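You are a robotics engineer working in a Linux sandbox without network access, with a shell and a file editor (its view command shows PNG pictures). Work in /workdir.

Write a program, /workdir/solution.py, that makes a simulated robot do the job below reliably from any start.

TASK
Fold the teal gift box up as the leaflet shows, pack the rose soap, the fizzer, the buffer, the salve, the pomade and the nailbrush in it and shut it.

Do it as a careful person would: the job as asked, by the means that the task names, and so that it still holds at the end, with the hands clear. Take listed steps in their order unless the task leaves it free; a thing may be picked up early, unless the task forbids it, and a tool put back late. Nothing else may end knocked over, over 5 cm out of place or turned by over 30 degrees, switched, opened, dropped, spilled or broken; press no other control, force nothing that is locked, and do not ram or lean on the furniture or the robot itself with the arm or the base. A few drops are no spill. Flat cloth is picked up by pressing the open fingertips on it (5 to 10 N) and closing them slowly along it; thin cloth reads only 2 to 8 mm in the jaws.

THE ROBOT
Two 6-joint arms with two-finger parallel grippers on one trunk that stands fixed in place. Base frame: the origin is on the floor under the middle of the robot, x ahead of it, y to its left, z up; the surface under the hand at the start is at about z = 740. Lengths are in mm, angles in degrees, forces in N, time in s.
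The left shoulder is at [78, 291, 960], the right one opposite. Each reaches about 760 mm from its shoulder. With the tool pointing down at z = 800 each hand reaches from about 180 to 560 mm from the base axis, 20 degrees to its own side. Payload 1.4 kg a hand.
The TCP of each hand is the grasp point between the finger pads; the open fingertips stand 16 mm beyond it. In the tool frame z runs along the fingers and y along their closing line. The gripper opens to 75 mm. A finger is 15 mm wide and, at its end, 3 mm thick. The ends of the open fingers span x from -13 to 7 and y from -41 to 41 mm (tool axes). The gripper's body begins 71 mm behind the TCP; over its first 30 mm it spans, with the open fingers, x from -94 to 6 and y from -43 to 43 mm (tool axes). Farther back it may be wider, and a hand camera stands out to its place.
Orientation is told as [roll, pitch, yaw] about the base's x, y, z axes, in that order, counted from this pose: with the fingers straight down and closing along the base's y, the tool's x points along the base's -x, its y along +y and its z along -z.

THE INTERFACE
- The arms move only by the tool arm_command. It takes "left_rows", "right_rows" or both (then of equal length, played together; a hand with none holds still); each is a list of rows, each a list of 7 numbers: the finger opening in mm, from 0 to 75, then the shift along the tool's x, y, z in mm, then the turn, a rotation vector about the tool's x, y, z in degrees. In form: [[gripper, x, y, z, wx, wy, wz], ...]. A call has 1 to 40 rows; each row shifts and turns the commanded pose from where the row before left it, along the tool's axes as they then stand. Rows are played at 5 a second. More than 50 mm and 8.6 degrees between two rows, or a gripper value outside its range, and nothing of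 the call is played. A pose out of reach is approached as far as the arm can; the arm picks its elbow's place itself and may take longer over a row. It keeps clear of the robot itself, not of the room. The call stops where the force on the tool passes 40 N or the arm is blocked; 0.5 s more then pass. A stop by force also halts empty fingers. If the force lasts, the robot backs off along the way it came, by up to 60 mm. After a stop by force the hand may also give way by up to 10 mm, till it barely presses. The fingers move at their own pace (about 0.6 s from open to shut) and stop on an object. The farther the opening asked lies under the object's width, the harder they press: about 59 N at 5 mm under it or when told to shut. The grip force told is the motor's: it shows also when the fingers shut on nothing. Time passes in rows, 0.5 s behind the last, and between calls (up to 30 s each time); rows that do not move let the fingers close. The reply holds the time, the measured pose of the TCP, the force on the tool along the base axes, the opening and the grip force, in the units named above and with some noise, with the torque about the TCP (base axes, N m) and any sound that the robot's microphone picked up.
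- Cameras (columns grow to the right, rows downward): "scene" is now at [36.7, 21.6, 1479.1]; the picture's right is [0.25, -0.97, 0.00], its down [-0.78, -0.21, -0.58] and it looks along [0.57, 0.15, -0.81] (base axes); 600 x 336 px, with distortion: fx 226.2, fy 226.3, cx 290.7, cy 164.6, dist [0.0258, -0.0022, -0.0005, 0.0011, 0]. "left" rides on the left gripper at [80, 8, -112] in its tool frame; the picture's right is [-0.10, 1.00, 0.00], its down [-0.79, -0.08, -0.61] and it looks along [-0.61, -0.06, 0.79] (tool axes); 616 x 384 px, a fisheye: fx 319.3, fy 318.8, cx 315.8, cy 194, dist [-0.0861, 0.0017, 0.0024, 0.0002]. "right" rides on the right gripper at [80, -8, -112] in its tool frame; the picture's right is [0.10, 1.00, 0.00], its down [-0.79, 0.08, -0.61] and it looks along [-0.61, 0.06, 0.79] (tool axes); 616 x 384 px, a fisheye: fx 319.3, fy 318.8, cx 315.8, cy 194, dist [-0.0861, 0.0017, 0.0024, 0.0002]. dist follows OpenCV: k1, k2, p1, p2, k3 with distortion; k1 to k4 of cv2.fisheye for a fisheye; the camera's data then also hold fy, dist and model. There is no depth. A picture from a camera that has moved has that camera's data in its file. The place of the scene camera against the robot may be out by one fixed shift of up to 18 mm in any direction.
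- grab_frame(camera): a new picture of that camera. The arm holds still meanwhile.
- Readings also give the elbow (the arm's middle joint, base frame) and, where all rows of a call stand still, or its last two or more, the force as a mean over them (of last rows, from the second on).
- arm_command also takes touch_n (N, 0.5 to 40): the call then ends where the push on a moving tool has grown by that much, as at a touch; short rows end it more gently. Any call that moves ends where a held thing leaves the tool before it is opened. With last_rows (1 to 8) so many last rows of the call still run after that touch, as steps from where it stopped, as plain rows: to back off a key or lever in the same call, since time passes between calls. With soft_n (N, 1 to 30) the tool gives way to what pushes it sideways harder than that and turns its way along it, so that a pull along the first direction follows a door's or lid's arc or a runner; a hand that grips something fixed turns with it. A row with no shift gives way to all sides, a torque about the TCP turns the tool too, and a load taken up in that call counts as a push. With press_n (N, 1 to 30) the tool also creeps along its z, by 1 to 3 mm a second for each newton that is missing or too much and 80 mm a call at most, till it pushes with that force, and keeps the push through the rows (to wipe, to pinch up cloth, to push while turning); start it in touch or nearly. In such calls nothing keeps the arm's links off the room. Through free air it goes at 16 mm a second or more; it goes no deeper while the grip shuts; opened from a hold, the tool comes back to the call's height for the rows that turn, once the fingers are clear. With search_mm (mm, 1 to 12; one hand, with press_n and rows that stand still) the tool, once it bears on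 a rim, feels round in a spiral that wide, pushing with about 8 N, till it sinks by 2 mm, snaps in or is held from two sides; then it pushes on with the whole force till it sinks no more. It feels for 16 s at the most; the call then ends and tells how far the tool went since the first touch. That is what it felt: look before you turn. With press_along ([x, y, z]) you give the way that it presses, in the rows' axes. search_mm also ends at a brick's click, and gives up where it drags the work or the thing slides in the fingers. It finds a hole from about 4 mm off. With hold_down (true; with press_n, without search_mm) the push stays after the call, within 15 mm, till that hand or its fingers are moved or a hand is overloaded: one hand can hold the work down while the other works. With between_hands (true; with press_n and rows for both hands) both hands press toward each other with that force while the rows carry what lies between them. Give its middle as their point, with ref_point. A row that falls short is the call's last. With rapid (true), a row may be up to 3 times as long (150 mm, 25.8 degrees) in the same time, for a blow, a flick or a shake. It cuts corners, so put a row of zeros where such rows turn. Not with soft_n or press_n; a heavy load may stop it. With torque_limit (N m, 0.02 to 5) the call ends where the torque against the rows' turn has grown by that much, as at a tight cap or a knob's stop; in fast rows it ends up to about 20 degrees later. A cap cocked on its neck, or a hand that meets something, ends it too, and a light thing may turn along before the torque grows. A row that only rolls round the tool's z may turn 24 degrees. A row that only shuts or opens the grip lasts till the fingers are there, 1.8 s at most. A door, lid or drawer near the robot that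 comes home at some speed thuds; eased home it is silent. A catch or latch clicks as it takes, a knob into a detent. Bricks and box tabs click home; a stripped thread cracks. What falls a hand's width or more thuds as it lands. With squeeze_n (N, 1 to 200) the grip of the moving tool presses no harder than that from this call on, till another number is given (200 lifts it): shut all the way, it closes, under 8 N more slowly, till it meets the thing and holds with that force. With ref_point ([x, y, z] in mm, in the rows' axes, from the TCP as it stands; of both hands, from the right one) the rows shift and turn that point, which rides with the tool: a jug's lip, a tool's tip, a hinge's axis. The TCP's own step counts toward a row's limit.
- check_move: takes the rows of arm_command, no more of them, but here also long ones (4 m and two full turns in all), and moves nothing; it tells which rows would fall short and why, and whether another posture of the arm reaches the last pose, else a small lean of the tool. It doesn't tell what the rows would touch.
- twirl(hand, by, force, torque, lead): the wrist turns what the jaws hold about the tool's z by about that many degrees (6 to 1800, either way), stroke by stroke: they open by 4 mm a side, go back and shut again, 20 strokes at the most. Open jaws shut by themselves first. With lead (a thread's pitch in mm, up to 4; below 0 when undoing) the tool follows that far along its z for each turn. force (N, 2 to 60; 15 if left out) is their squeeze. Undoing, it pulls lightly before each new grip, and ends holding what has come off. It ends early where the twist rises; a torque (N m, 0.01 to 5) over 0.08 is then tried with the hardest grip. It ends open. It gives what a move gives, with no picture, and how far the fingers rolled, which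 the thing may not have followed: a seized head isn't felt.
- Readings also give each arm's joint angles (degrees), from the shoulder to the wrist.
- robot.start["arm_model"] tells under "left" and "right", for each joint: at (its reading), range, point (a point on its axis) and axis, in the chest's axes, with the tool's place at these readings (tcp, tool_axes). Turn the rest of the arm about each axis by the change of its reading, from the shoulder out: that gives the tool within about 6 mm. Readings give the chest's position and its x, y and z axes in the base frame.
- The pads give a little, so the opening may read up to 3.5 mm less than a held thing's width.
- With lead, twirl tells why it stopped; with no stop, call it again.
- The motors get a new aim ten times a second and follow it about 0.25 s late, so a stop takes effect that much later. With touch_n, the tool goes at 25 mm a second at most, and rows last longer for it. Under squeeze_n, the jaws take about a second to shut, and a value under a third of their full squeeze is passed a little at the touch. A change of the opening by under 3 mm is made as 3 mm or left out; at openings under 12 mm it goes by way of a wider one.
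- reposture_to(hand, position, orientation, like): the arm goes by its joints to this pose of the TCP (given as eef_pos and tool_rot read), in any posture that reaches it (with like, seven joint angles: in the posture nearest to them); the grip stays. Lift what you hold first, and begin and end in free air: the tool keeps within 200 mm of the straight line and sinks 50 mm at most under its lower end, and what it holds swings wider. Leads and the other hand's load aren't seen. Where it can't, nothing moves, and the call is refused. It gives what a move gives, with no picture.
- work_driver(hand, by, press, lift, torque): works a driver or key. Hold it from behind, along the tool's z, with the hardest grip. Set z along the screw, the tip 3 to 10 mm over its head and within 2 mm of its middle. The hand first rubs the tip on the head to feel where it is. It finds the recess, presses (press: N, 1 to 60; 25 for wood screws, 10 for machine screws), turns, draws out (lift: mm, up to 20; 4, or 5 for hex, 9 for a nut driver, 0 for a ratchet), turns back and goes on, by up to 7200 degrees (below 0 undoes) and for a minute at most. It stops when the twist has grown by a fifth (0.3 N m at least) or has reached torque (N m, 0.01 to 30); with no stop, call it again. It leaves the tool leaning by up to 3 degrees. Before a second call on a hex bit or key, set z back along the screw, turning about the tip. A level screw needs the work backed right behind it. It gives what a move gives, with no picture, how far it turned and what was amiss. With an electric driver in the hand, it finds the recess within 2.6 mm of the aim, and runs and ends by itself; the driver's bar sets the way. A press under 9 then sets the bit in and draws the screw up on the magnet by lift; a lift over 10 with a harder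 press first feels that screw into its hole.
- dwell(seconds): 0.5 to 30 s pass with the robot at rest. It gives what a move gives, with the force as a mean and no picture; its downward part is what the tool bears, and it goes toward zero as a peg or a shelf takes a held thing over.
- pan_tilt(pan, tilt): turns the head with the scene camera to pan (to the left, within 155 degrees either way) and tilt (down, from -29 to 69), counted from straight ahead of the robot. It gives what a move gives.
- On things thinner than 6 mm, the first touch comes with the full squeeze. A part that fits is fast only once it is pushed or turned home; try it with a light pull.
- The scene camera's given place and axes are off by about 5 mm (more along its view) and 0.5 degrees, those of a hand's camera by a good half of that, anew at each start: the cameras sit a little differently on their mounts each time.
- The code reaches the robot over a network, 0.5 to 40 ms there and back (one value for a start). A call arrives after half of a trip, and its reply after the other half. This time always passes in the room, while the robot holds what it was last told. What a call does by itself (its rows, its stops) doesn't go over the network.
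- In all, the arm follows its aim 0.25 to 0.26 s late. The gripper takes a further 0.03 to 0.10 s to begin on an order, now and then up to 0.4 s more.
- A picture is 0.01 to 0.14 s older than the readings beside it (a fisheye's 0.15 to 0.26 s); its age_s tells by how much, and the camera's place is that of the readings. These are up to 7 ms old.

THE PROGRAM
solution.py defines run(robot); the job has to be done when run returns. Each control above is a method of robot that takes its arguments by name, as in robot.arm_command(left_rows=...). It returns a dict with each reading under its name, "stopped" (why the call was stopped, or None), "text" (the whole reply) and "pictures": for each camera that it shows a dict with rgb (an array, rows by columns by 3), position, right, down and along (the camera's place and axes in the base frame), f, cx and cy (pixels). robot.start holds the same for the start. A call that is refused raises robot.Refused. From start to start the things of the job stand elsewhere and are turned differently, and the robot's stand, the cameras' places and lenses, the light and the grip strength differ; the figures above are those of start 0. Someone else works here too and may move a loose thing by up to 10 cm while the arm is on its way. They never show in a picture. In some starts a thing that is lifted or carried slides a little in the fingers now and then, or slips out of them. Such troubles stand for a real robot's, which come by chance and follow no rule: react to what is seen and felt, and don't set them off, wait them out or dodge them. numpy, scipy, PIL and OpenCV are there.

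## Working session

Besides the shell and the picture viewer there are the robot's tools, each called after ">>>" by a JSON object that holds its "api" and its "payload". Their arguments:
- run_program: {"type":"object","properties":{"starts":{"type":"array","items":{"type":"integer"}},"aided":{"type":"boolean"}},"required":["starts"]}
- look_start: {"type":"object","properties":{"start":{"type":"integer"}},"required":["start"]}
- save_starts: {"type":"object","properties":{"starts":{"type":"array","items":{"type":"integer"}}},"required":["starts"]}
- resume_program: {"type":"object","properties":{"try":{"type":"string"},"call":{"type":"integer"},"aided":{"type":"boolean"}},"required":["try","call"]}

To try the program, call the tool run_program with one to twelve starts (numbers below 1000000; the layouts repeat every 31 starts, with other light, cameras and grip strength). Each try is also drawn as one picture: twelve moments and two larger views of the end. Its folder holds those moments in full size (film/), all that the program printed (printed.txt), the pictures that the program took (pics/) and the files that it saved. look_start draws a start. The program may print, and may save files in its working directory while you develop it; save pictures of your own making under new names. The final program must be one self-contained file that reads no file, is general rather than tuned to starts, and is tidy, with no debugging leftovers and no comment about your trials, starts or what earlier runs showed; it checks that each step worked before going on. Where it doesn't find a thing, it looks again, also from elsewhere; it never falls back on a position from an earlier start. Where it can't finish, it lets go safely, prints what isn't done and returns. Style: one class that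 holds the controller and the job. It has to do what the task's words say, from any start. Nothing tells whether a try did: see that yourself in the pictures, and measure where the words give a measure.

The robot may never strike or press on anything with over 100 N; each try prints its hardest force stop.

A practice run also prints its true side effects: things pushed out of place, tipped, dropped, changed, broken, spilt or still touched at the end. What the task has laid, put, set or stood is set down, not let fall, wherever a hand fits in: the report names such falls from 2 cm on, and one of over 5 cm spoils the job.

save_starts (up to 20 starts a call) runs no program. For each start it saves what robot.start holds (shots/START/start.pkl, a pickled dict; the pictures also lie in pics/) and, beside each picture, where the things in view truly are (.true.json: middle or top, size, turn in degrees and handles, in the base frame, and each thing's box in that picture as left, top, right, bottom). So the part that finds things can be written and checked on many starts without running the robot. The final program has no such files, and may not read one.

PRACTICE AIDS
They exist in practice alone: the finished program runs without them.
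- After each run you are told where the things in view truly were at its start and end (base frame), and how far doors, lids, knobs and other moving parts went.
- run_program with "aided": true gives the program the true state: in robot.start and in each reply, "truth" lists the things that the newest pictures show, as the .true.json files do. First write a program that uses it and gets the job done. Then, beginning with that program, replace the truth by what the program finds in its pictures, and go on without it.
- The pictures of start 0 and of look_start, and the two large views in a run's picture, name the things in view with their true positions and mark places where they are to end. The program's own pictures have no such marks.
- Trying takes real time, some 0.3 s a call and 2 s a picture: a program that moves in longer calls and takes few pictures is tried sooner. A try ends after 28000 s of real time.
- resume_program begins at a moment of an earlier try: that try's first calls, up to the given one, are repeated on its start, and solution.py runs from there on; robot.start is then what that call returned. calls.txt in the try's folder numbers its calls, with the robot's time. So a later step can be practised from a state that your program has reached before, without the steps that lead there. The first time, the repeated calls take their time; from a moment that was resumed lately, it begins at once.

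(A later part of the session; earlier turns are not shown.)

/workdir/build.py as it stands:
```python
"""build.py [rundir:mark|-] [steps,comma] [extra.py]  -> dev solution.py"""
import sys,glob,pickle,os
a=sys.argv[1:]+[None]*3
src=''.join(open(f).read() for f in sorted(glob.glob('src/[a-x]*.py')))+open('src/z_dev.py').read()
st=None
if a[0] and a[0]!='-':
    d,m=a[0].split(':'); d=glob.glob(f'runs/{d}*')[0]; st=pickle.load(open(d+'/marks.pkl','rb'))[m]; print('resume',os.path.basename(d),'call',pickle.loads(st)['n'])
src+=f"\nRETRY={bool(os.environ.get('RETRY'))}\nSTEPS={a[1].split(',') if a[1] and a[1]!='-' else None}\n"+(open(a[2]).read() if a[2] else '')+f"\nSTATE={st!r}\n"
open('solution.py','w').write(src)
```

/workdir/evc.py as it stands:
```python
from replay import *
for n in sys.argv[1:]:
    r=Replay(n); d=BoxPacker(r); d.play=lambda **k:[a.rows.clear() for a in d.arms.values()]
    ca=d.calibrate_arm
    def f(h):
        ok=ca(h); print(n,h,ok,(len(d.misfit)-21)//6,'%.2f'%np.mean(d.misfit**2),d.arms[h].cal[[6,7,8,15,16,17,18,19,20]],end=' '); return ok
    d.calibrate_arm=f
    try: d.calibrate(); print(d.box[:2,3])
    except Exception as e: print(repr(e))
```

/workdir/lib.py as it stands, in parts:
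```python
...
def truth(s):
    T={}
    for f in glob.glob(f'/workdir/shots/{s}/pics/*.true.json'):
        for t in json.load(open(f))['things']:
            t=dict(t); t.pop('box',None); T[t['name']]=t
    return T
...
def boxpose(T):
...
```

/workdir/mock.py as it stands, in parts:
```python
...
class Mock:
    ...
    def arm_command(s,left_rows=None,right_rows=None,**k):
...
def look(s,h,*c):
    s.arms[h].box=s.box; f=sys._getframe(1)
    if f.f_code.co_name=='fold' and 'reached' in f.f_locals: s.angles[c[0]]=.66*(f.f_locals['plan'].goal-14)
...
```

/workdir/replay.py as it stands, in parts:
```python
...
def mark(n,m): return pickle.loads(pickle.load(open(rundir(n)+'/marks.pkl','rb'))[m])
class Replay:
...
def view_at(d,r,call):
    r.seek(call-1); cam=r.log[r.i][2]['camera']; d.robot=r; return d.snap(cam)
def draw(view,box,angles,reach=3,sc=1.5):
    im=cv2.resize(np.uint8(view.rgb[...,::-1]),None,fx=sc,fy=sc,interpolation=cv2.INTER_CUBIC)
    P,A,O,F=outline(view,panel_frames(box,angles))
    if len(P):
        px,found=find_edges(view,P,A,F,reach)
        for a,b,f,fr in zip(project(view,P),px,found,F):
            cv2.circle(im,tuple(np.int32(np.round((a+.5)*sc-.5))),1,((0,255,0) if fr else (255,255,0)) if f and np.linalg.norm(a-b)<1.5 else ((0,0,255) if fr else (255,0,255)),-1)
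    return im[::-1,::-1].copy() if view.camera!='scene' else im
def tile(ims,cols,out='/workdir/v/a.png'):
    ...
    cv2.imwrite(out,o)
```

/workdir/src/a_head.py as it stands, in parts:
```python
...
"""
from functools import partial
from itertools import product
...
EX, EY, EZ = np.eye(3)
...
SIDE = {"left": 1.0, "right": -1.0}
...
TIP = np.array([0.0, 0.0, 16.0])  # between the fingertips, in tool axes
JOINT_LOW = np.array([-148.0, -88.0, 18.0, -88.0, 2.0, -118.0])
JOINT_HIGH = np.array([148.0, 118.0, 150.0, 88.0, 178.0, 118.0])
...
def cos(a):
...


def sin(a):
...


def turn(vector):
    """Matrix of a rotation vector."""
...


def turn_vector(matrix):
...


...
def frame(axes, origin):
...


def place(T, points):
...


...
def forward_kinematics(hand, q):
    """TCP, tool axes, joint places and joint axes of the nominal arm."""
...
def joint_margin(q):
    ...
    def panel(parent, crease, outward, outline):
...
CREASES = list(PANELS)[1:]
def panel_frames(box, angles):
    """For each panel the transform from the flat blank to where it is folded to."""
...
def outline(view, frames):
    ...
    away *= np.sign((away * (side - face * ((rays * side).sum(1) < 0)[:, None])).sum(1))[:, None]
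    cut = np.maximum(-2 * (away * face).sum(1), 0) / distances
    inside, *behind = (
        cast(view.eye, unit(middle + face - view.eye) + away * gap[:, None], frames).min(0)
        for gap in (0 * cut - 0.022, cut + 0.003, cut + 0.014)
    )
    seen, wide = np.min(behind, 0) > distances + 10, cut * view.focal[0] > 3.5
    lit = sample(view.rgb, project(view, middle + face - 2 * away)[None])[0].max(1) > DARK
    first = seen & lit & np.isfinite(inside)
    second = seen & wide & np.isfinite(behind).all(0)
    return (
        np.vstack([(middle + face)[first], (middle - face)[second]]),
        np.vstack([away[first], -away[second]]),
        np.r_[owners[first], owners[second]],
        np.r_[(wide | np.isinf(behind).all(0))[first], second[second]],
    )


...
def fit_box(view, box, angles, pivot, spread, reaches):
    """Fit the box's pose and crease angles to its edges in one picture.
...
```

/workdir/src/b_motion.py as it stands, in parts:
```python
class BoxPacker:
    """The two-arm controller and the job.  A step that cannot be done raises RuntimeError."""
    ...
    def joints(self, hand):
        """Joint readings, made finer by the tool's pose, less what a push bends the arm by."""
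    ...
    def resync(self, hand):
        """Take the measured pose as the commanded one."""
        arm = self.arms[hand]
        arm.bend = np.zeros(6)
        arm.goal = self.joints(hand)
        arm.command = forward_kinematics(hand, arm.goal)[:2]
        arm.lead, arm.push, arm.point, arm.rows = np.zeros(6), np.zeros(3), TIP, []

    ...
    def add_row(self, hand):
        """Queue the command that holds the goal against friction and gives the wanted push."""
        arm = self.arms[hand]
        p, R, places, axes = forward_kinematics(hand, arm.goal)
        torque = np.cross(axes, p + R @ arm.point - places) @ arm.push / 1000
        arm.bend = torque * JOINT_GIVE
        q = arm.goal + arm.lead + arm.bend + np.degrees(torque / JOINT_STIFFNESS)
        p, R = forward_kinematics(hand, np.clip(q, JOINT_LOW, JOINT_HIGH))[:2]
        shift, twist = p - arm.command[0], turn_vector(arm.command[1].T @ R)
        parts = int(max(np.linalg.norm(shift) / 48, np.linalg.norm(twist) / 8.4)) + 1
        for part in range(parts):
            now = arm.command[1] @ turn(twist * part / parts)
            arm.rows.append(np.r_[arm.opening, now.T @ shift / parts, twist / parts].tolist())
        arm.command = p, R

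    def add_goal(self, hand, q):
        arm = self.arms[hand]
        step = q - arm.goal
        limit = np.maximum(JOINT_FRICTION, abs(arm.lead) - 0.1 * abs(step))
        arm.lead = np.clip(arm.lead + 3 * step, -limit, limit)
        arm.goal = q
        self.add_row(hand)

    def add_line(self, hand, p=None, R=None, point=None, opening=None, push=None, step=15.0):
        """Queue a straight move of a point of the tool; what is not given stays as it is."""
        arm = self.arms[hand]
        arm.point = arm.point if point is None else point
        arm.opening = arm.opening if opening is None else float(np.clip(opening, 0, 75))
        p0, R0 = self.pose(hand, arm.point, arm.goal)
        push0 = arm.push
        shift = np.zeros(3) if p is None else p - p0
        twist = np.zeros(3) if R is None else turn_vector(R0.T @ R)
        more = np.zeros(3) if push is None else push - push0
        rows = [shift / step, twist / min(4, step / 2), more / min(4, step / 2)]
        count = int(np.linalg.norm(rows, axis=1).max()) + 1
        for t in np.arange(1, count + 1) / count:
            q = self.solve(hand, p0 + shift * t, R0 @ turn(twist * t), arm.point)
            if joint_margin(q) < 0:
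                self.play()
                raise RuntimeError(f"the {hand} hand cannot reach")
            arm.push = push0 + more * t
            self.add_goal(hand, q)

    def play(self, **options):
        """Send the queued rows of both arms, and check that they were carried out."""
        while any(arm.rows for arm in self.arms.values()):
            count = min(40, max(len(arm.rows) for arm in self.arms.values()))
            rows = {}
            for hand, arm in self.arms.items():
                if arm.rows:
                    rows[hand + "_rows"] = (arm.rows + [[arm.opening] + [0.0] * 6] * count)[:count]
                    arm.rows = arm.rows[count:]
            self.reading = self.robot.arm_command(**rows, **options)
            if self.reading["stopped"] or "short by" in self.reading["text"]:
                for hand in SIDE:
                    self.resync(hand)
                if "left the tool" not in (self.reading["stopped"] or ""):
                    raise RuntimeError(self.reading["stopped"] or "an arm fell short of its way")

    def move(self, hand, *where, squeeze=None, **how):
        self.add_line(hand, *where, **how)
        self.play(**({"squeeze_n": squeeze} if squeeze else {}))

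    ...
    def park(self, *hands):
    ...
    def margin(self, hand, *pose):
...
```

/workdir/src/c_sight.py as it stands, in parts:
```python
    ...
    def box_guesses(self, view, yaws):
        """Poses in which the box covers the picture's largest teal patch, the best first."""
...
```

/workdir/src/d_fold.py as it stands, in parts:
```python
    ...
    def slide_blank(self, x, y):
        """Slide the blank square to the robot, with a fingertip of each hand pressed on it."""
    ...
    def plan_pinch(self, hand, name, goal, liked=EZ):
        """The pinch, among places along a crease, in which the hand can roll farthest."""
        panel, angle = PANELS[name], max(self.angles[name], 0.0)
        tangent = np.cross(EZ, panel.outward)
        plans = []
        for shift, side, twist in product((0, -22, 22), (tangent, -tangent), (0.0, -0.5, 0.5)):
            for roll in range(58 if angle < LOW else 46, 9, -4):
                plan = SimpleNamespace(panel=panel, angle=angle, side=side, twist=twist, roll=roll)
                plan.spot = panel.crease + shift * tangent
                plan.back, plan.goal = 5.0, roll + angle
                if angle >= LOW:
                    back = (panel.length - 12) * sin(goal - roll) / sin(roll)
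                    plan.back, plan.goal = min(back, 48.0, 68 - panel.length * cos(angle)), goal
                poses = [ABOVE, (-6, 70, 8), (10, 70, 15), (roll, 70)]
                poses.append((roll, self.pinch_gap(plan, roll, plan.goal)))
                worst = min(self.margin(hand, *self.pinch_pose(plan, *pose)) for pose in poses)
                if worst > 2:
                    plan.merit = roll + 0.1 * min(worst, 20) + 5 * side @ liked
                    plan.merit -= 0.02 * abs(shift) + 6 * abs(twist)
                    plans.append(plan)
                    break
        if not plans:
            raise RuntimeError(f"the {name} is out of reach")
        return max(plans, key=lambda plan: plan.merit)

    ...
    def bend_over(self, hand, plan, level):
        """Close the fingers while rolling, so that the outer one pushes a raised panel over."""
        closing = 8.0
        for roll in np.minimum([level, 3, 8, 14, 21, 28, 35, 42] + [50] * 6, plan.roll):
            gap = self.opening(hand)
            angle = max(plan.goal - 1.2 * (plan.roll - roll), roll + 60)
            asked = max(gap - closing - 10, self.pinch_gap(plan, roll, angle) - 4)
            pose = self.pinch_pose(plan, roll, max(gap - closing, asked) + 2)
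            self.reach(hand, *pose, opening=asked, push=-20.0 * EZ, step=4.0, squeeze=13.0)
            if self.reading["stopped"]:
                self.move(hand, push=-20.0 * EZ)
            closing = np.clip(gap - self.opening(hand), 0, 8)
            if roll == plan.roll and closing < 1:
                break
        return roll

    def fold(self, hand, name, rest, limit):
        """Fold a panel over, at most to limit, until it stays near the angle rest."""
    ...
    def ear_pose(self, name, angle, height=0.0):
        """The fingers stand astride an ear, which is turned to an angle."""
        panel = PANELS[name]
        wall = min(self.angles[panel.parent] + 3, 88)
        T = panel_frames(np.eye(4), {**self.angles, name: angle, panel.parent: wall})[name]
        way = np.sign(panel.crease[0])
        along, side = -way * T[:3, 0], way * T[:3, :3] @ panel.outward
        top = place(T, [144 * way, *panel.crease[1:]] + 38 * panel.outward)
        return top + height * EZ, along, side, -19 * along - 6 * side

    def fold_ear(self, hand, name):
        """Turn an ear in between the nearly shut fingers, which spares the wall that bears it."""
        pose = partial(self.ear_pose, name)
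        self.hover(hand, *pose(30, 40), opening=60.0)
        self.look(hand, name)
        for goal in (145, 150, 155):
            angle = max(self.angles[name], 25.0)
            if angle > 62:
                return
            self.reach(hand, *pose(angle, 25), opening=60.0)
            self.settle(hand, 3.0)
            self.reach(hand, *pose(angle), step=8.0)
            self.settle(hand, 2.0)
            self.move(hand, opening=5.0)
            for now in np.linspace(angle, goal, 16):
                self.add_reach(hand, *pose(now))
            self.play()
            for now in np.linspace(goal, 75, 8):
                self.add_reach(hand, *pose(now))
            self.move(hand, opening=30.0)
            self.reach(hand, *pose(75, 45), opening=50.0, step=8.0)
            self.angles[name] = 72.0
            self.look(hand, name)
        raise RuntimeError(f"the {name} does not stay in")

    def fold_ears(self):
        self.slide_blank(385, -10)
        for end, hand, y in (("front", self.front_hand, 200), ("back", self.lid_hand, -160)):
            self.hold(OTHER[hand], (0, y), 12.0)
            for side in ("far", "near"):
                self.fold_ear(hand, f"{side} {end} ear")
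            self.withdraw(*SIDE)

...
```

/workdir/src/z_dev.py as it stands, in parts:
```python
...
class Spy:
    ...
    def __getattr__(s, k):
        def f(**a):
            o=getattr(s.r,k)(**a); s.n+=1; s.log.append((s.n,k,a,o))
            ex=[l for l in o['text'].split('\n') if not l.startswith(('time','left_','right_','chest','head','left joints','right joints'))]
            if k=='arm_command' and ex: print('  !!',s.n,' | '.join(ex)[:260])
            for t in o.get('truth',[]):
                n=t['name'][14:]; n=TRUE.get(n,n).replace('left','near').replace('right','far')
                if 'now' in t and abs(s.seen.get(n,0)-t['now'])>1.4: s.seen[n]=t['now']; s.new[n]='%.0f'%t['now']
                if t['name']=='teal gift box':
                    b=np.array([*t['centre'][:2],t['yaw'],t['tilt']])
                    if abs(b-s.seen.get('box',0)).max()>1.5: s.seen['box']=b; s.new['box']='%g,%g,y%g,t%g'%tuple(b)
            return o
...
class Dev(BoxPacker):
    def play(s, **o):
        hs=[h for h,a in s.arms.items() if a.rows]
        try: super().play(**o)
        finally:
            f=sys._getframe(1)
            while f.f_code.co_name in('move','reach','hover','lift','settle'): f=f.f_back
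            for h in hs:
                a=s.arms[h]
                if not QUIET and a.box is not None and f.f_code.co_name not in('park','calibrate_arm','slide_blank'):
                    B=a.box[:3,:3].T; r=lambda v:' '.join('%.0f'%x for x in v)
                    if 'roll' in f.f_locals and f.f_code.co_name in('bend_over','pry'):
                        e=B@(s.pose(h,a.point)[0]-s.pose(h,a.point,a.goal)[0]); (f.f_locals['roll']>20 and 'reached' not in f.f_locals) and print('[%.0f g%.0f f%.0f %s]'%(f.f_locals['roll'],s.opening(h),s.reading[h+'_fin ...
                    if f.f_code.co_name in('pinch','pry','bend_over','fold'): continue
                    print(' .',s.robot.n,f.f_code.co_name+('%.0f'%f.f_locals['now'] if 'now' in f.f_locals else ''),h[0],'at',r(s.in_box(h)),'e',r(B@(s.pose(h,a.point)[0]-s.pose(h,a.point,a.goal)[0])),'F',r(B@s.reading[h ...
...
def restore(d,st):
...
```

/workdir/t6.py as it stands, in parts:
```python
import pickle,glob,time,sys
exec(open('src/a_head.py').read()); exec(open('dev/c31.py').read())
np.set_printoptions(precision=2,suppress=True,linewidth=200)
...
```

>>> {"api": "resume_program", "payload": {"try": "022_start31", "call": 121, "aided": true}}

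```text
start 31: the program ran to its end; ended at 358 s after 48 calls; force stops 0; side effects: none; picture: runs/040_start31/film.png
truly, at the start (base frame, mm): teal gift box middle [359.0, 27.0, 741.0], turned -3.0 degrees; rose soap middle [613.0, -288.0, 750.0], turned -164.0 degrees; teal gift box inside top [359.0, 28.0, 743.0], turned -3.0 degrees; fizzer middle [375.0, -283.0, 750.0], turned 110.0 degrees; buffer middle [538.0, 491.0, 750.0], turned -153.0 degrees; salve middle [450.0, -396.0, 749.0], turned -7.0 degrees; pomade middle [365.0, 473.0, 749.0], turned -169.0 degrees; nailbrush middle [549.0, 362.0, 750.0], turned -120.0 degrees; teal gift box lid flap middle [375.0, 330.0, 741.0], turned to 0.0 degrees (shut 90.0, open 0.0); teal gift box left lid wing middle [260.0, 243.0, 741.0], turned to 0.0 degrees (shut 90.0, open 0.0); teal gift box lid middle [370.0, 234.0, 741.0], turned to 0.0 degrees (shut 90.0, open 0.0); teal gift box inner wall middle [351.0, -135.0, 741.0], turned to -0.0 degrees (shut 90.0, open 0.0); teal gift box wall top middle [352.0, -107.0, 741.0], turned to -0.0 degrees (shut 90.0, open 0.0); teal gift box left back ear middle [244.0, 139.0, 741.0], turned to 0.0 degrees (shut 90.0, open 0.0); teal gift box right lid wing middle [481.0, 231.0, 741.0], turned to 0.0 degrees (shut 90.0, open 0.0); teal gift box front wall middle [354.0, -79.0, 741.0], turned to -0.0 degrees (shut 90.0, open 0.0)
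truly, at the end (base frame, mm): teal gift box middle [373.0, -21.0, 742.0], turned -1.0 degrees; rose soap middle [613.0, -288.0, 750.0], turned -164.0 degrees; teal gift box inside top [373.0, -19.0, 743.0], turned -1.0 degrees; fizzer middle [378.0, -337.0, 750.0], turned 90.0 degrees; buffer middle [538.0, 491.0, 750.0], turned -153.0 degrees; salve middle [450.0, -396.0, 749.0], turned -7.0 degrees; pomade middle [365.0, 473.0, 749.0], turned -169.0 degrees; nailbrush middle [549.0, 362.0, 750.0], turned -120.0 degrees; teal gift box right side middle [487.0, -22.0, 759.0], turned to 46.5 degrees (shut 90.0, open 0.0); teal gift box right front ear middle [485.0, -130.0, 759.0], turned to 0.0 degrees (shut 90.0, open 0.0); teal gift box front wall middle [372.0, -127.0, 742.0], turned to 0.1 degrees (shut 90.0, open 0.0); teal gift box right back ear middle [488.0, 83.0, 759.0], turned to 0.0 degrees (shut 90.0, open 0.0); teal gift box wall top middle [371.0, -155.0, 742.0], turned to 0.0 degrees (shut 90.0, open 0.0); teal gift box back wall middle [375.0, 85.0, 741.0], turned to -0.0 degrees (shut 90.0, open 0.0); teal gift box inner wall middle [371.0, -182.0, 742.0], turned to 0.0 degrees (shut 90.0, open 0.0); teal gift box left side middle [252.0, -19.0, 742.0], turned to 0.0 degrees (shut 90.0, open 0.0)
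truly, parts that move: teal gift box lid flap turns from 90 (shut) to 0 (open) degrees: 0 at the start, 0 to 0.1 on the way, 0.1 at the end; teal gift box left lid wing turns from 90 (shut) to 0 (open) degrees: 0 at the start, 0 to 0.1 on the way, 0.1 at the end; teal gift box lid turns from 90 (shut) to 0 (open) degrees: 0 at the start, 0 to 0 on the way, 0 at the end; teal gift box inner wall turns from 90 (shut) to 0 (open) degrees: -0 at the start, -0 to -0 on the way, 0 at the end; teal gift box wall top turns from 90 (shut) to 0 (open) degrees: -0 at the start, -0 to -0 on the way, 0 at the end; teal gift box left back ear turns from 90 (shut) to 0 (open) degrees: 0 at the start, 0 to 0 on the way, 0 at the end; teal gift box right lid wing turns from 90 (shut) to 0 (open) degrees: 0 at the start, 0 to 0.1 on the way, 0.1 at the end; teal gift box front wall turns from 90 (shut) to 0 (open) degrees: -0 at the start, -0 to 0.1 on the way, 0.1 at the end
== exp from call 121 t=260
== fold_side_walls from call 121 t=260
 found 125 [ 400.1 -104.8  740. ] yaw-1.5 box=399,-98,y-1,t0
 look 129 r q0.91 
 look 132 l q0.87 
 found 142 [371.3 -29.4 740. ] yaw-0.8 box=371,-24,y-1,t0
 look 145 r q0.98 far wall~0(0) 
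 look 157 r q0.98 far wall~26(27) far wall=27 box=372,-22,y-1,t0
 look 169 r q0.98 far wall~46(46) far wall=46
FAILED 169 RuntimeError('the far wall is out of reach') [('fold_side_walls', 982), ('fold', 962), ('plan_pinch', 899)]
last {'box': array([372., -22.,  -1.,   0.]), 'far wall': 46}
```

```bash
cd /workdir && sed -i 's/product((0, -22, 22), (tangent, -tangent), (0.0, -0.5, 0.5))/product(range(-36, 37, 18), (tangent, -tangent), (0, -0.5, 0.5))/' src/d_fold.py && python3 - <<'E'
import lib,numpy as np
N=['rose soap','fizzer','salve','buffer','pomade','nailbrush']
for s in range(31):
    T=lib.truth(s); o,y=lib.boxpose(T)
    print(s,'%d,%d,%d'%(o[0],o[1],y),'|',' '.join('%d,%d'%tuple(T[n]['centre'][:2]) if n in T else '-' for n in N))
E
cat > e1.py <<'E'
QUIET=1.5
def exp(s):
    s.look('right','far wall'); s.fold('right','far wall',88,138); s.slide_blank(410,-40); s.fold('right','near wall',88,138); s.park('right')
E
python3 build.py 040:167 exp,fold_ears e1.py
```

```text
0 359,26,-3 | 613,-288 375,-283 450,-396 538,491 365,473 549,362
1 439,-109,21 | 479,-383 624,-328 380,-403 427,433 630,305 409,315
2 446,-155,21 | 428,-426 527,-429 697,-213 571,340 540,148 330,322
3 456,-38,1 | 442,-327 333,-246 661,78 387,479 304,354 409,345
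4 369,-32,6 | 366,-306 271,-266 535,-290 625,332 495,450 412,462
5 433,-55,-178 | 587,-453 392,-531 323,-353 429,189 256,18 502,289
6 511,-12,38 | 574,-257 617,-390 491,-360 708,405 430,360 607,370
7 453,-171,3 | 469,-539 365,-419 614,-381 492,322 570,241 403,222
8 360,-158,11 | 417,-534 476,-420 292,-421 576,133 491,120 370,280
9 508,-152,-9 | 376,-388 592,-390 492,-395 524,260 770,147 405,222
10 471,-51,-8 | 390,-304 511,-359 306,-256 384,385 472,298 600,347
11 423,-20,1 | 379,-350 521,-285 588,-413 522,473 288,306 656,193
12 499,-114,18 | 381,-390 679,-433 331,-245 654,161 343,252 443,278
13 402,-71,0 | 397,-323 476,-370 366,-457 215,158 260,259 687,195
14 429,-80,1 | 385,-423 559,-481 372,-505 626,115 696,252 463,329
15 507,-108,20 | 477,-370 460,-513 373,-285 668,202 461,280 603,295
16 438,64,-13 | 341,-411 467,-256 639,-287 665,282 704,389 371,442
17 460,-57,-8 | 344,-332 609,-259 548,-398 435,316 - 309,229
18 475,-172,16 | 574,-479 415,-474 621,-406 448,196 629,244 646,65
19 457,46,-22 | 461,-223 375,-377 564,-352 455,397 366,260 332,400
20 438,-115,24 | 334,-404 428,-369 296,-290 549,118 289,243 328,423
21 423,-57,13 | 290,-409 593,-316 365,-339 432,324 294,325 393,405
22 484,-42,24 | 529,-315 374,-251 656,-262 338,372 517,337 629,409
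23 322,-18,-17 | 451,-259 342,-286 539,-29 554,273 429,356 518,419
24 403,71,-5 | 390,-272 567,-234 597,-309 424,445 527,454 358,488
25 445,75,25 | 371,-243 424,-398 489,-169 530,355 577,507 753,376
26 427,-28,-19 | 345,-325 366,-416 625,-275 367,319 290,409 624,443
27 443,-57,-3 | 521,-359 363,-293 506,-479 272,157 700,76 420,318
28 504,-14,-158 | 609,-392 469,-455 478,-344 633,307 449,242 456,390
29 417,-123,1 | 292,-339 405,-369 665,-253 558,159 323,267 469,305
30 328,-75,29 | 327,-360 580,-359 231,-329 447,211 405,289 440,395
resume 040_start31 call 167
```

>>> {"api": "resume_program", "payload": {"try": "040_start31", "call": 167, "aided": true}}

```text
start 31: the program ran to its end; ended at 576 s after 121 calls; force stops 0; side effects: gift left side is still touched; picture: runs/041_start31/film.png
truly, at the start (base frame, mm): teal gift box middle [359.0, 27.0, 741.0], turned -3.0 degrees; rose soap middle [613.0, -288.0, 750.0], turned -164.0 degrees; teal gift box inside top [359.0, 28.0, 743.0], turned -3.0 degrees; fizzer middle [375.0, -283.0, 750.0], turned 110.0 degrees; buffer middle [538.0, 491.0, 750.0], turned -153.0 degrees; salve middle [450.0, -396.0, 749.0], turned -7.0 degrees; pomade middle [365.0, 473.0, 749.0], turned -169.0 degrees; nailbrush middle [549.0, 362.0, 750.0], turned -120.0 degrees; teal gift box lid flap middle [375.0, 330.0, 741.0], turned to 0.0 degrees (shut 90.0, open 0.0); teal gift box left lid wing middle [260.0, 243.0, 741.0], turned to 0.0 degrees (shut 90.0, open 0.0); teal gift box lid middle [370.0, 234.0, 741.0], turned to 0.0 degrees (shut 90.0, open 0.0); teal gift box inner wall middle [351.0, -135.0, 741.0], turned to -0.0 degrees (shut 90.0, open 0.0); teal gift box wall top middle [352.0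, -107.0, 741.0], turned to -0.0 degrees (shut 90.0, open 0.0); teal gift box left back ear middle [244.0, 139.0, 741.0], turned to 0.0 degrees (shut 90.0, open 0.0); teal gift box right lid wing middle [481.0, 231.0, 741.0], turned to 0.0 degrees (shut 90.0, open 0.0); teal gift box front wall middle [354.0, -79.0, 741.0], turned to -0.0 degrees (shut 90.0, open 0.0)
truly, at the end (base frame, mm): teal gift box middle [389.0, -31.0, 741.0], turned -2.0 degrees; rose soap middle [613.0, -288.0, 750.0], turned -164.0 degrees; teal gift box inside top [389.0, -29.0, 743.0], turned -2.0 degrees; fizzer middle [378.0, -337.0, 750.0], turned 90.0 degrees; buffer middle [538.0, 491.0, 750.0], turned -153.0 degrees; salve middle [450.0, -396.0, 749.0], turned -7.0 degrees; pomade middle [365.0, 473.0, 749.0], turned -169.0 degrees; nailbrush middle [549.0, 362.0, 750.0], turned -120.0 degrees; teal gift box left side middle [303.0, -28.0, 764.0], turned to 115.0 degrees (shut 90.0, open 0.0); teal gift box left front ear middle [299.0, -136.0, 764.0], turned to 0.5 degrees (shut 90.0, open 0.0); teal gift box front wall middle [385.0, -137.0, 742.0], turned to 0.0 degrees (shut 90.0, open 0.0); teal gift box wall top middle [385.0, -165.0, 742.0], turned to -0.0 degrees (shut 90.0, open 0.0); teal gift box left back ear middle [306.0, 77.0, 764.0], turned to 0.5 degrees (shut 90.0, open 0.0); teal gift box inner wall middle [384.0, -193.0, 742.0], turned to 0.0 degrees (shut 90.0, open 0.0); teal gift box back wall middle [392.0, 75.0, 741.0], turned to 0.0 degrees (shut 90.0, open 0.0); teal gift box right side middle [492.0, -34.0, 765.0], turned to 74.5 degrees (shut 90.0, open 0.0)
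truly, parts that move: teal gift box lid flap turns from 90 (shut) to 0 (open) degrees: 0 at the start, 0 to 0.1 on the way, 0.1 at the end; teal gift box left lid wing turns from 90 (shut) to 0 (open) degrees: 0 at the start, 0 to 0.1 on the way, 0.1 at the end; teal gift box lid turns from 90 (shut) to 0 (open) degrees: 0 at the start, 0 to 0 on the way, 0 at the end; teal gift box inner wall turns from 90 (shut) to 0 (open) degrees: -0 at the start, -0 to -0 on the way, 0 at the end; teal gift box wall top turns from 90 (shut) to 0 (open) degrees: -0 at the start, -0 to -0 on the way, -0 at the end; teal gift box left back ear turns from 90 (shut) to 0 (open) degrees: 0 at the start, -4.7 to 0.5 on the way, 0.5 at the end; teal gift box right lid wing turns from 90 (shut) to 0 (open) degrees: 0 at the start, 0 to 0.1 on the way, 0.1 at the end; teal gift box front wall turns from 90 (shut) to 0 (open) degrees: -0 at the start, -0 to 0.1 on the way, 0 at the end
== exp from call 167 t=357
 look 169 r q0.98 far wall~46(46) box=373,-21,y-1,t0 far wall=46
 look 172 r q1.00 far wall~46(46) 
 look 187 r q0.98 far wall~70(71) far wall=71 box=378,-18,y-1,t0
 look 190 r q0.96 far wall~70(71) 
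  !! 201 stopped in row 4 (right hand): the held thing left the tool; the commanded pose is now the measured one
 look 207 r q0.93 far wall~78(75) far wall=75 box=365,-14,y-2,t0 far front ear=-1 far back ear=-1
 found 211 [366.  -20.7 740. ] yaw-2.2 
 look 215 r q0.96 
 look 218 l q0.93 
 found 228 [410.9 -40.5 740. ] yaw-2.7 box=411,-33,y-2,t0
 look 232 r q0.97 near wall~1(0) 
 look 246 r q0.98 near wall~21(19) box=397,-39,y-3,t0 near wall=19
 look 261 r q0.98 near wall~33(34) near wall=34 box=385,-41,y-6,t0
  !! 273 stopped in row 5 (right hand): the held thing left the tool; the commanded pose is now the measured one
 look 276 r q0.98 near wall~59(60) near wall=60 box=384,-30,y-3,t0
  !! 288 stopped in row 4 (right hand): the held thing left the tool; the commanded pose is now the measured one
FAILED 288 RuntimeError('the right hand cannot reach') [('exp', 1109), ('fold', 968), ('pinch', 917), ('bend_over', 950), ('move', 534), ('add_line', 513)]
last {'box': array([389., -31.,  -2.,   0.]), 'far wall': 75, 'far front ear': -1, 'far back ear': -1, 'near wall': 115, 'near front ear': 0, 'near back ear': 0}
```

```bash
cd /workdir && python3 - <<'E'
s=open('src/b_motion.py').read()
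s=s.replace("arm.lead, arm.push, arm.point, arm.rows = np.zeros(6), np.zeros(3), TIP, []","arm.lead, arm.push, arm.point, arm.queue = np.zeros(6), np.zeros(3), TIP, []")
i=s.index("        p, R = forward_kinematics(hand, np.clip(q, JOINT_LOW"); j=s.index("    def add_goal")
s=s[:i]+'''        p, R = forward_kinematics(hand, np.clip(q, JOINT_LOW, JOINT_HIGH))[:2]
        arm.queue.append((arm.opening, p, R))

'''+s[j:]
s=s.replace('''            if joint_margin(q) < 0:
                self.play()''','''            if joint_margin(q) < -5:
                self.play()''')
i=s.index("    def play("); j=s.index("    def move(")
s=s[:i]+'''    def next_rows(self, hand):
        """The rows that lead through as many of the queued poses as one call takes."""
        arm, rows = self.arms[hand], []
        while len(rows) < min(40, len(arm.queue)):
            (p, R), (opening, p1, R1) = arm.command, arm.queue[len(rows)]
            shift, twist = R.T @ (p1 - p), turn_vector(R.T @ R1)
            parts = max(1, np.linalg.norm(shift) / 48, np.linalg.norm(twist) / 8.4)
            arm.command = p + R @ shift / parts, R @ turn(twist / parts)
            if parts > 1:
                arm.queue.insert(len(rows), (opening, *arm.command))
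            rows.append(np.r_[opening, shift / parts, twist / parts].tolist())
        return rows

    def play(self, **options):
        """Send the queued moves of both arms, and check that they were carried out."""
        while any(arm.queue for arm in self.arms.values()):
            rows = {hand: self.next_rows(hand) for hand in SIDE if self.arms[hand].queue}
            done = max(map(len, rows.values()))
            for hand, own in rows.items():
                own += [[own[-1][0]] + [0.0] * 6] * (done - len(own))
            named = {hand + "_rows": own for hand, own in rows.items()}
            self.reading = self.robot.arm_command(**named, **options)
            stopped, text = self.reading["stopped"], self.reading["text"]
            emptied = re.search(r"stopped in row (\\d+).*left the tool", text)
            if emptied:
                done = int(emptied[1]) - 1
            elif stopped or "short by" in text:
                for hand in rows:
                    self.resync(hand)
                raise RuntimeError(stopped or "an arm fell short of its way")
            for hand in rows:
                arm = self.arms[hand]
                if emptied:
                    arm.command = forward_kinematics(hand, self.joints(hand) + arm.bend)[:2]
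                arm.queue = arm.queue[min(done, len(arm.queue) - bool(emptied)) :]

'''+s[j:]
open('src/b_motion.py','w').write(s)
s=open('src/a_head.py').read()
s=s.replace("from functools import partial","import re\nfrom functools import partial")
open('src/a_head.py','w').write(s)
s=open('src/d_fold.py').read()
s=s.replace('''            if self.reading["stopped"]:
                self.move(hand, push=-20.0 * EZ)
''','')
open('src/d_fold.py','w').write(s)
s=open('src/z_dev.py').read()
s=s.replace("if a.rows]","if a.queue]").replace("if k=='arm_command' and ex: print","if k=='arm_command' and 'left the tool' in o['text']: print('L',end='')\n            elif k=='arm_command' and [l for l in ex if not l.startswith('stops so far')]: print")
open('src/z_dev.py','w').write(s)
E
sed -i 's/a.rows.clear/a.queue.clear/' evc.py
cat > e1.py <<'E'
def exp(s):
    s.look('right','near wall'); s.fold('right','near wall',88,138); s.park('right')
E
python3 build.py 041:274 exp,fold_ears e1.py; N=0 python3 mock.py
```

```text
resume 041_start31 call 274
FAILED 302 RuntimeError('the right hand cannot reach') [('fold_ears', 1046), ('fold_ear', 1019), ('hover', 616), ('add_swing', 579)]
calls 28 time 620 warnings 2
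```

>>> {"api": "resume_program", "payload": {"try": "041_start31", "call": 274, "aided": true}}

```text
start 31: the program ran to its end; ended at 602 s after 33 calls; force stops 0; side effects: none; picture: runs/042_start31/film.png
truly, at the start (base frame, mm): teal gift box middle [359.0, 27.0, 741.0], turned -3.0 degrees; rose soap middle [613.0, -288.0, 750.0], turned -164.0 degrees; teal gift box inside top [359.0, 28.0, 743.0], turned -3.0 degrees; fizzer middle [375.0, -283.0, 750.0], turned 110.0 degrees; buffer middle [538.0, 491.0, 750.0], turned -153.0 degrees; salve middle [450.0, -396.0, 749.0], turned -7.0 degrees; pomade middle [365.0, 473.0, 749.0], turned -169.0 degrees; nailbrush middle [549.0, 362.0, 750.0], turned -120.0 degrees; teal gift box lid flap middle [375.0, 330.0, 741.0], turned to 0.0 degrees (shut 90.0, open 0.0); teal gift box left lid wing middle [260.0, 243.0, 741.0], turned to 0.0 degrees (shut 90.0, open 0.0); teal gift box lid middle [370.0, 234.0, 741.0], turned to 0.0 degrees (shut 90.0, open 0.0); teal gift box inner wall middle [351.0, -135.0, 741.0], turned to -0.0 degrees (shut 90.0, open 0.0); teal gift box wall top middle [352.0, -107.0, 741.0], turned to -0.0 degrees (shut 90.0, open 0.0); teal gift box left back ear middle [244.0, 139.0, 741.0], turned to 0.0 degrees (shut 90.0, open 0.0); teal gift box right lid wing middle [481.0, 231.0, 741.0], turned to 0.0 degrees (shut 90.0, open 0.0); teal gift box front wall middle [354.0, -79.0, 741.0], turned to -0.0 degrees (shut 90.0, open 0.0)
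truly, at the end (base frame, mm): teal gift box middle [385.0, -31.0, 742.0], turned -2.0 degrees; rose soap middle [613.0, -288.0, 750.0], turned -164.0 degrees; teal gift box inside top [385.0, -29.0, 743.0], turned -2.0 degrees; fizzer middle [378.0, -337.0, 750.0], turned 90.0 degrees; buffer middle [538.0, 491.0, 750.0], turned -153.0 degrees; salve middle [450.0, -396.0, 749.0], turned -7.0 degrees; pomade middle [365.0, 473.0, 749.0], turned -169.0 degrees; nailbrush middle [549.0, 362.0, 750.0], turned -120.0 degrees; teal gift box lid flap middle [398.0, 272.0, 742.0], turned to 0.1 degrees (shut 90.0, open 0.0); teal gift box left lid wing middle [283.0, 184.0, 742.0], turned to 0.1 degrees (shut 90.0, open 0.0); teal gift box inner wall middle [379.0, -193.0, 742.0], turned to -0.0 degrees (shut 90.0, open 0.0); teal gift box left front ear middle [281.0, -134.0, 766.0], turned to 0.6 degrees (shut 90.0, open 0.0); teal gift box lid middle [394.0, 176.0, 741.0], turned to 0.0 degrees (shut 90.0, open 0.0)
truly, parts that move: teal gift box lid flap turns from 90 (shut) to 0 (open) degrees: 0 at the start, 0 to 0.1 on the way, 0.1 at the end; teal gift box left lid wing turns from 90 (shut) to 0 (open) degrees: 0 at the start, 0 to 0.1 on the way, 0.1 at the end; teal gift box lid turns from 90 (shut) to 0 (open) degrees: 0 at the start, 0 to 0 on the way, 0 at the end; teal gift box inner wall turns from 90 (shut) to 0 (open) degrees: -0 at the start, -0 to -0 on the way, -0 at the end; teal gift box wall top turns from 90 (shut) to 0 (open) degrees: -0 at the start, -0 to -0 on the way, -0 at the end; teal gift box left back ear turns from 90 (shut) to 0 (open) degrees: 0 at the start, -13 to 0.6 on the way, 0.6 at the end; teal gift box right lid wing turns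 from 90 (shut) to 0 (open) degrees: 0 at the start, 0 to 0.1 on the way, 0.1 at the end; teal gift box front wall turns from 90 (shut) to 0 (open) degrees: -0 at the start, -0 to 0.1 on the way, 0 at the end
== exp from call 274 t=556
 look 276 r q0.97 near wall~59(60) box=384,-30,y-3,t0 near wall=60 far wall=74
 look 279 r q0.93 near wall~59(60) 
[21 g36 f1 129][28 g33 f0 134][35 g29 f2 138 -7 -7][42 g24 f3 141 -13 -13][42 g24 f3 ] look 295 r q0.94 near wall~80(80) near wall=80 near front ear=1 near back ear=1
== fold_ears from call 297 t=594
FAILED 307 RuntimeError('the box cannot be found') [('fold_ears', 1042), ('slide_blank', 842), ('find_box', 1098), ('find_box', 714)]
last {'box': array([384., -30.,  -3.,   0.]), 'near wall': 80, 'far wall': 74, 'near front ear': 1, 'near back ear': 1}
```

```bash
cd /workdir && cat > t8.py <<'E'
from replay import *
r=Replay('042'); d=BoxPacker(r); st=mark('042','fold_ears'); st.pop('n'); restore(d,st)
v=view_at(d,r,301); spread = np.r_[20, 20, .1,.01,.01, 8, [0.1] * len(CREASES)]
for b in d.box_guesses(v,range(-40,41,10))[:4]:
    f=fit_box(v,b,d.angles,b[:3,3],spread,(10,6,4,2,2)); print(f.quality,f.box[:3,3])
a=draw(v,d.box,d.angles,sc=4,reach=2)[450:900,550:1550]; t=cv2.resize(np.uint8(v.teal*255),None,fx=4,fy=4,interpolation=0)[750:900,550:1550]
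tile([np.vstack([a,np.dstack([t]*3)])],1); print(v.rgb[198:212,280].astype(int).tolist())
E
python3 t8.py
```

```text
0.601823708206687 [396.  -38.5 740. ]
0.5896656534954408 [396.1 -38.5 740. ]
0.6848484848484848 [385.9 -38.2 740. ]
0.5987841945288754 [396.1 -38.5 740. ]
[[47, 56, 47], [21, 33, 26], [26, 34, 28], [74, 73, 64], [109, 101, 88], [113, 101, 87], [114, 101, 86], [114, 101, 85], [118, 105, 88], [123, 109, 92], [127, 112, 95], [129, 115, 97], [131, 116, 97], [133, 117, 100]]
```

View /workdir/v/a.png

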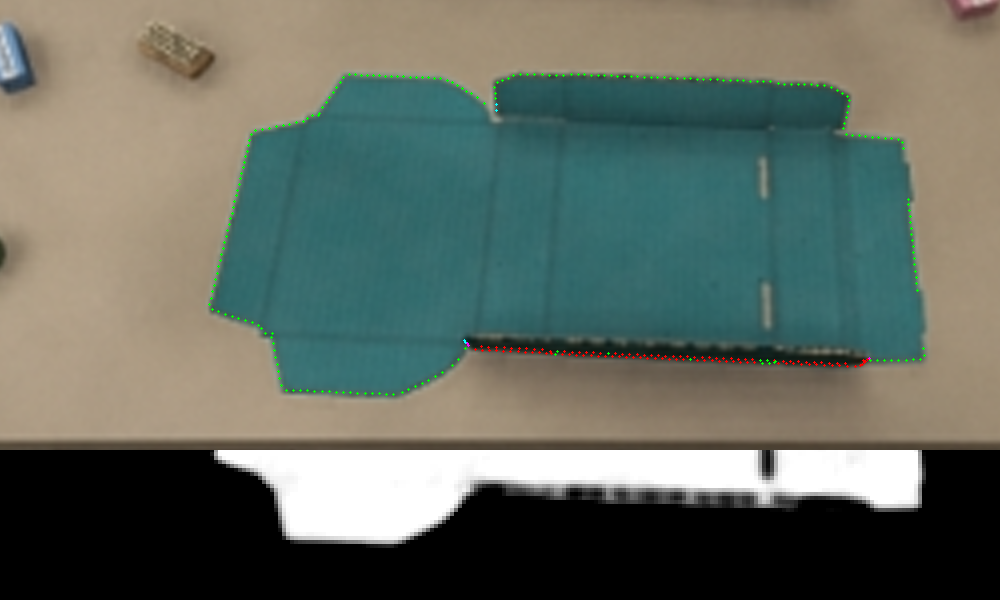

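```bash
cd /workdir && python3 - <<'E'
s=open('src/a_head.py').read()
s=s.replace('''    first = seen & lit & np.isfinite(inside)
    second = seen & wide & np.isfinite(behind).all(0)
''','''    shaded = (face[:, 2] < 0.1) & (not view.fisheye)
    first = seen & lit & ~shaded & np.isfinite(inside)
    second = seen & (wide | shaded) & np.isfinite(behind).all(0)
''')
open('src/a_head.py','w').write(s)
E
python3 t8.py | head -4; cat > t9.py <<'E'
from replay import *
r=Replay('042'); d=BoxPacker(r); st=mark('042','fold_ears'); st.pop('n'); restore(d,st)
d.angles['far wall']=d.angles['near wall']=76
for X,Y in ((385,-10),(365,-10),(365,-50),(385,-50),(365,40),(385,40)):
  d.box=frame(np.eye(3),[X,Y,740]); print(X,Y,end=' ')
  for n,h in (('far front ear','right'),('near front ear','right'),('far back ear','left'),('near back ear','left')):
    print([int(d.margin(h,*d.ear_pose(n,*p))) for p in ((30,40),(25,0),(75,45),(150,0))],end='')
  print()
E
python3 t9.py
```

```text
0.8379204892966361 [386.4 -38.2 740. ]
0.8379204892966361 [386.4 -38.2 740. ]
0.8379204892966361 [386.4 -38.2 740. ]
0.8440366972477065 [386.4 -38.2 740. ]
385 -10 [-99, -99, -99, -99][20, 15, 36, 42][-99, -99, -99, -99][20, 15, 36, 42]
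365 -10 [-2, 5, -3, 5][16, 11, 32, 38][0, 6, -1, 6][16, 11, 32, 39]
365 -50 [4, 11, 3, 11][11, 6, 25, 29][-99, -99, -99, -99][15, 10, 39, 49]
385 -50 [-4, 3, -5, 3][15, 10, 30, 33][-99, -99, -99, -99][18, 12, 43, 48]
365 40 [-99, -99, -99, -99][17, 12, 41, 47][6, 13, 5, 13][10, 5, 24, 27]
385 40 [-99, -99, -99, -99][20, 14, 44, 46][0, 6, -1, 6][14, 9, 28, 31]
```

```bash
cd /workdir && python3 - <<'E'
s=open('src/d_fold.py').read()
i=s.index("        wall = min(self.angles[panel.parent] + 3, 88)"); j=s.index("    def fold_ear(")
s=s[:i]+'''        wall = (self.angles[panel.parent] + 86) / 2
        T = panel_frames(np.eye(4), {**self.angles, name: angle, panel.parent: wall})[name]
        way = np.sign(panel.crease[0])
        side = way * (panel.outward * cos(max(angle, 20)) - way * EX * sin(max(angle, 20)))
        top = place(T, [144 * way, *panel.crease[1:]] + 38 * panel.outward)
        return top + height * EZ, -EZ, side, 19 * EZ - 6 * side

'''+s[j:]
s=s.replace("angle = max(self.angles[name], 25.0)","angle = max(self.angles[name], 8.0)").replace("self.slide_blank(385, -10)","self.slide_blank(375, -10)")
open('src/d_fold.py','w').write(s)
E
python3 t9.py | head -3; python3 build.py 042:fold_ears fold_ears; N=0 python3 mock.py
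```

```text
385 -10 [15, 22, 14, 22][30, 25, 36, 41][16, 23, 15, 23][27, 22, 36, 42]
365 -10 [20, 27, 19, 27][26, 21, 38, 43][21, 28, 19, 28][25, 20, 38, 43]
365 -50 [24, 31, 22, 31][21, 16, 35, 38][16, 23, 14, 22][19, 13, 35, 39]
resume 042_start31 call 297

calls 53 time 750 warnings 8
```

>>> {"api": "resume_program", "payload": {"try": "042_start31", "call": 297, "aided": true}}

```text
start 31: the program ran to its end; ended at 799 s after 90 calls; force stops 0; side effects: none; picture: runs/043_start31/film.png
truly, at the start (base frame, mm): teal gift box middle [359.0, 27.0, 741.0], turned -3.0 degrees; rose soap middle [613.0, -288.0, 750.0], turned -164.0 degrees; teal gift box inside top [359.0, 28.0, 743.0], turned -3.0 degrees; fizzer middle [375.0, -283.0, 750.0], turned 110.0 degrees; buffer middle [538.0, 491.0, 750.0], turned -153.0 degrees; salve middle [450.0, -396.0, 749.0], turned -7.0 degrees; pomade middle [365.0, 473.0, 749.0], turned -169.0 degrees; nailbrush middle [549.0, 362.0, 750.0], turned -120.0 degrees; teal gift box lid flap middle [375.0, 330.0, 741.0], turned to 0.0 degrees (shut 90.0, open 0.0); teal gift box left lid wing middle [260.0, 243.0, 741.0], turned to 0.0 degrees (shut 90.0, open 0.0); teal gift box lid middle [370.0, 234.0, 741.0], turned to 0.0 degrees (shut 90.0, open 0.0); teal gift box inner wall middle [351.0, -135.0, 741.0], turned to -0.0 degrees (shut 90.0, open 0.0); teal gift box wall top middle [352.0, -107.0, 741.0], turned to -0.0 degrees (shut 90.0, open 0.0); teal gift box left back ear middle [244.0, 139.0, 741.0], turned to 0.0 degrees (shut 90.0, open 0.0); teal gift box right lid wing middle [481.0, 231.0, 741.0], turned to 0.0 degrees (shut 90.0, open 0.0); teal gift box front wall middle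 [354.0, -79.0, 741.0], turned to -0.0 degrees (shut 90.0, open 0.0)
truly, at the end (base frame, mm): teal gift box middle [354.0, 21.0, 742.0], turned 27.0 degrees; rose soap middle [613.0, -288.0, 750.0], turned -164.0 degrees; teal gift box inside top [354.0, 23.0, 744.0], turned 27.0 degrees; fizzer middle [378.0, -337.0, 750.0], turned 90.0 degrees; buffer middle [538.0, 491.0, 750.0], turned -153.0 degrees; salve middle [450.0, -396.0, 749.0], turned -7.0 degrees; pomade middle [365.0, 473.0, 749.0], turned -169.0 degrees; nailbrush middle [549.0, 362.0, 750.0], turned -120.0 degrees; teal gift box wall top middle [415.0, -99.0, 742.0], turned to 0.0 degrees (shut 90.0, open 0.0); teal gift box inner wall middle [427.0, -123.0, 742.0], turned to 1.1 degrees (shut 90.0, open 0.0); teal gift box front wall middle [402.0, -74.0, 742.0], turned to -1.4 degrees (shut 90.0, open 0.0); teal gift box right back ear middle [384.0, 136.0, 772.0], turned to 67.6 degrees (shut 90.0, open 0.0); teal gift box left front ear middle [328.0, -87.0, 772.0], turned to 76.6 degrees (shut 90.0, open 0.0); teal gift box back wall middle [306.0, 116.0, 742.0], turned to 0.2 degrees (shut 90.0, open 0.0); teal gift box right side middle [446.0, 68.0, 766.0], turned to 75.7 degrees (shut 90.0, open 0.0); teal gift box right front ear middle [460.0, -22.0, 773.0], turned to 74.6 degrees (shut 90.0, open 0.0)
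truly, parts that move: teal gift box lid flap turns from 90 (shut) to 0 (open) degrees: 0 at the start, 0 to 0.2 on the way, 0.2 at the end; teal gift box left lid wing turns from 90 (shut) to 0 (open) degrees: 0 at the start, 0 to 0.2 on the way, 0.2 at the end; teal gift box lid turns from 90 (shut) to 0 (open) degrees: 0 at the start, 0 to 1.7 on the way, 0.2 at the end; teal gift box inner wall turns from 90 (shut) to 0 (open) degrees: -0 at the start, -0 to 1.6 on the way, 1.1 at the end; teal gift box wall top turns from 90 (shut) to 0 (open) degrees: -0 at the start, -0 to 0.6 on the way, 0 at the end; teal gift box left back ear turns from 90 (shut) to 0 (open) degrees: 0 at the start, -13 to 0.6 on the way, 0.6 at the end; teal gift box right lid wing turns from 90 (shut) to 0 (open) degrees: 0 at the start, 0 to 0.8 on the way, 0.8 at the end; teal gift box front wall turns from 90 (shut) to 0 (open) degrees: -0 at the start, -6.2 to 0.7 on the way, -1.4 at the end
ar wall=90
 . 348 fold_ear75 r at -67 -89 52 e -1 -1 -1 F 2 3 -1 g30/30 f0 near front ear=59 near wall=81
 . 349 fold_ear75 r at -66 -88 98 e -0 -1 -0 F -0 1 -3 g50/50 f0 
 look 351 r q0.85 near front ear~59(59) 
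 . 352 fold_ear75 r at -72 -98 76 e -1 -1 -2 F -0 -0 2 g60/60 f0 
 . 353 fold_ear75 r at -72 -98 52 e -2 -1 -1 F 0 0 2 g60/60 f0 
 . 354 fold_ear75 r at -72 -98 49 e -2 -1 -3 F 0 -1 -0 g60/60 f0 
 . 355 fold_ear75 r at -72 -98 53 e -1 -0 0 F 3 -1 -2 g60/60 f0 
 . 356 fold_ear75 r at -70 -98 54 e 0 0 2 F -1 -1 -1 g45/5 f0 
 . 357 fold_ear150 r at -82 -47 51 e 2 -2 -0 F 3 0 -1 g5/5 f0 box=342,31,y19,t0 near front ear=143 near wall=85
 . 358 fold_ear75 r at -66 -89 52 e 0 -1 -1 F 2 3 -2 g30/30 f0 box=340,33,y18,t0 near front ear=77 near wall=80
 . 359 fold_ear75 r at -66 -90 97 e 0 -2 -1 F -1 0 -3 g50/50 f0 
 look 361 r q0.69 near front ear~77(77) 
 . 362 withdraw l at 4 200 101 e 4 -0 26 F -2 0 -3 g0/0 f45 
 . 363 withdraw r at -57 -89 97 e 0 -2 -0 F -1 -1 -3 g50/50 f0 
 . 365 hold r at 8 -160 96 e 2 -1 -1 F -8 -1 -1 g0/0 f8 far wall=71
 look 367 r q0.91 
 . 368 hold r at -2 -162 4 e -1 -2 1 F -1 -1 15 g0/0 f8 
 . 369 fold_ear l at 87 117 98 e 3 0 25 F 1 -1 2 g60/60 f0 
 look 371 l q0.98 far back ear~-1(-2) 
 . 372 fold_ear l at 103 117 102 e 3 1 28 F -2 1 2 g60/60 f0 
 . 373 fold_ear l at 94 123 78 e -6 7 4 F 1 -0 1 g60/60 f0 
 . 374 fold_ear l at 107 111 85 e 6 -4 11 F -5 4 0 g60/60 f0 
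 . 375 fold_ear l at 100 116 80 e 0 0 6 F 3 -1 1 g60/60 f0 
 . 376 fold_ear l at 98 118 59 e -3 2 10 F 0 1 1 g60/60 f0 
 . 377 fold_ear l at 96 120 56 e -5 4 7 F -0 1 2 g60/60 f0 
 . 378 fold_ear l at 106 111 60 e 5 -4 11 F -4 3 -0 g60/60 f0 
 . 379 fold_ear l at 102 115 56 e 1 -0 7 F -1 -1 2 g60/60 f0 
L . 381 fold_ear l at 94 115 32 e -7 -1 -17 F -1 1 3 g5/5 f1 far back ear=14 box=346,34,y19,t0
 . 383 fold_ear145 l at 76 51 47 e -8 4 -5 F -2 2 0 g5/5 f0 box=353,23,y27,t1 far back ear=133 inner wall=2 front wall=-2 far wall=80
 . 384 fold_ear75 l at 67 88 55 e -3 0 -0 F 0 1 -1 g30/30 f0 box=354,21,y27,t0 far back ear=68 far wall=76
 . 385 fold_ear75 l at 69 87 100 e -1 -0 -1 F -1 -0 -2 g50/50 f0 
 look 387 l q0.96 far back ear~67(68) 
FAILED 387 RuntimeError('the left hand cannot reach') [('fold_ears', 1047), ('fold_ear', 1020), ('hover', 617), ('add_swing', 580)]
last {'box': array([354.,  21.,  27.,   0.]), 'far wall': 76, 'near wall': 80, 'far front ear': 76, 'lid': 0, 'back wall': 0, 'near front ear': 77, 'far back ear': 68, 'inner wall': 2, 'front wall': -2}
```

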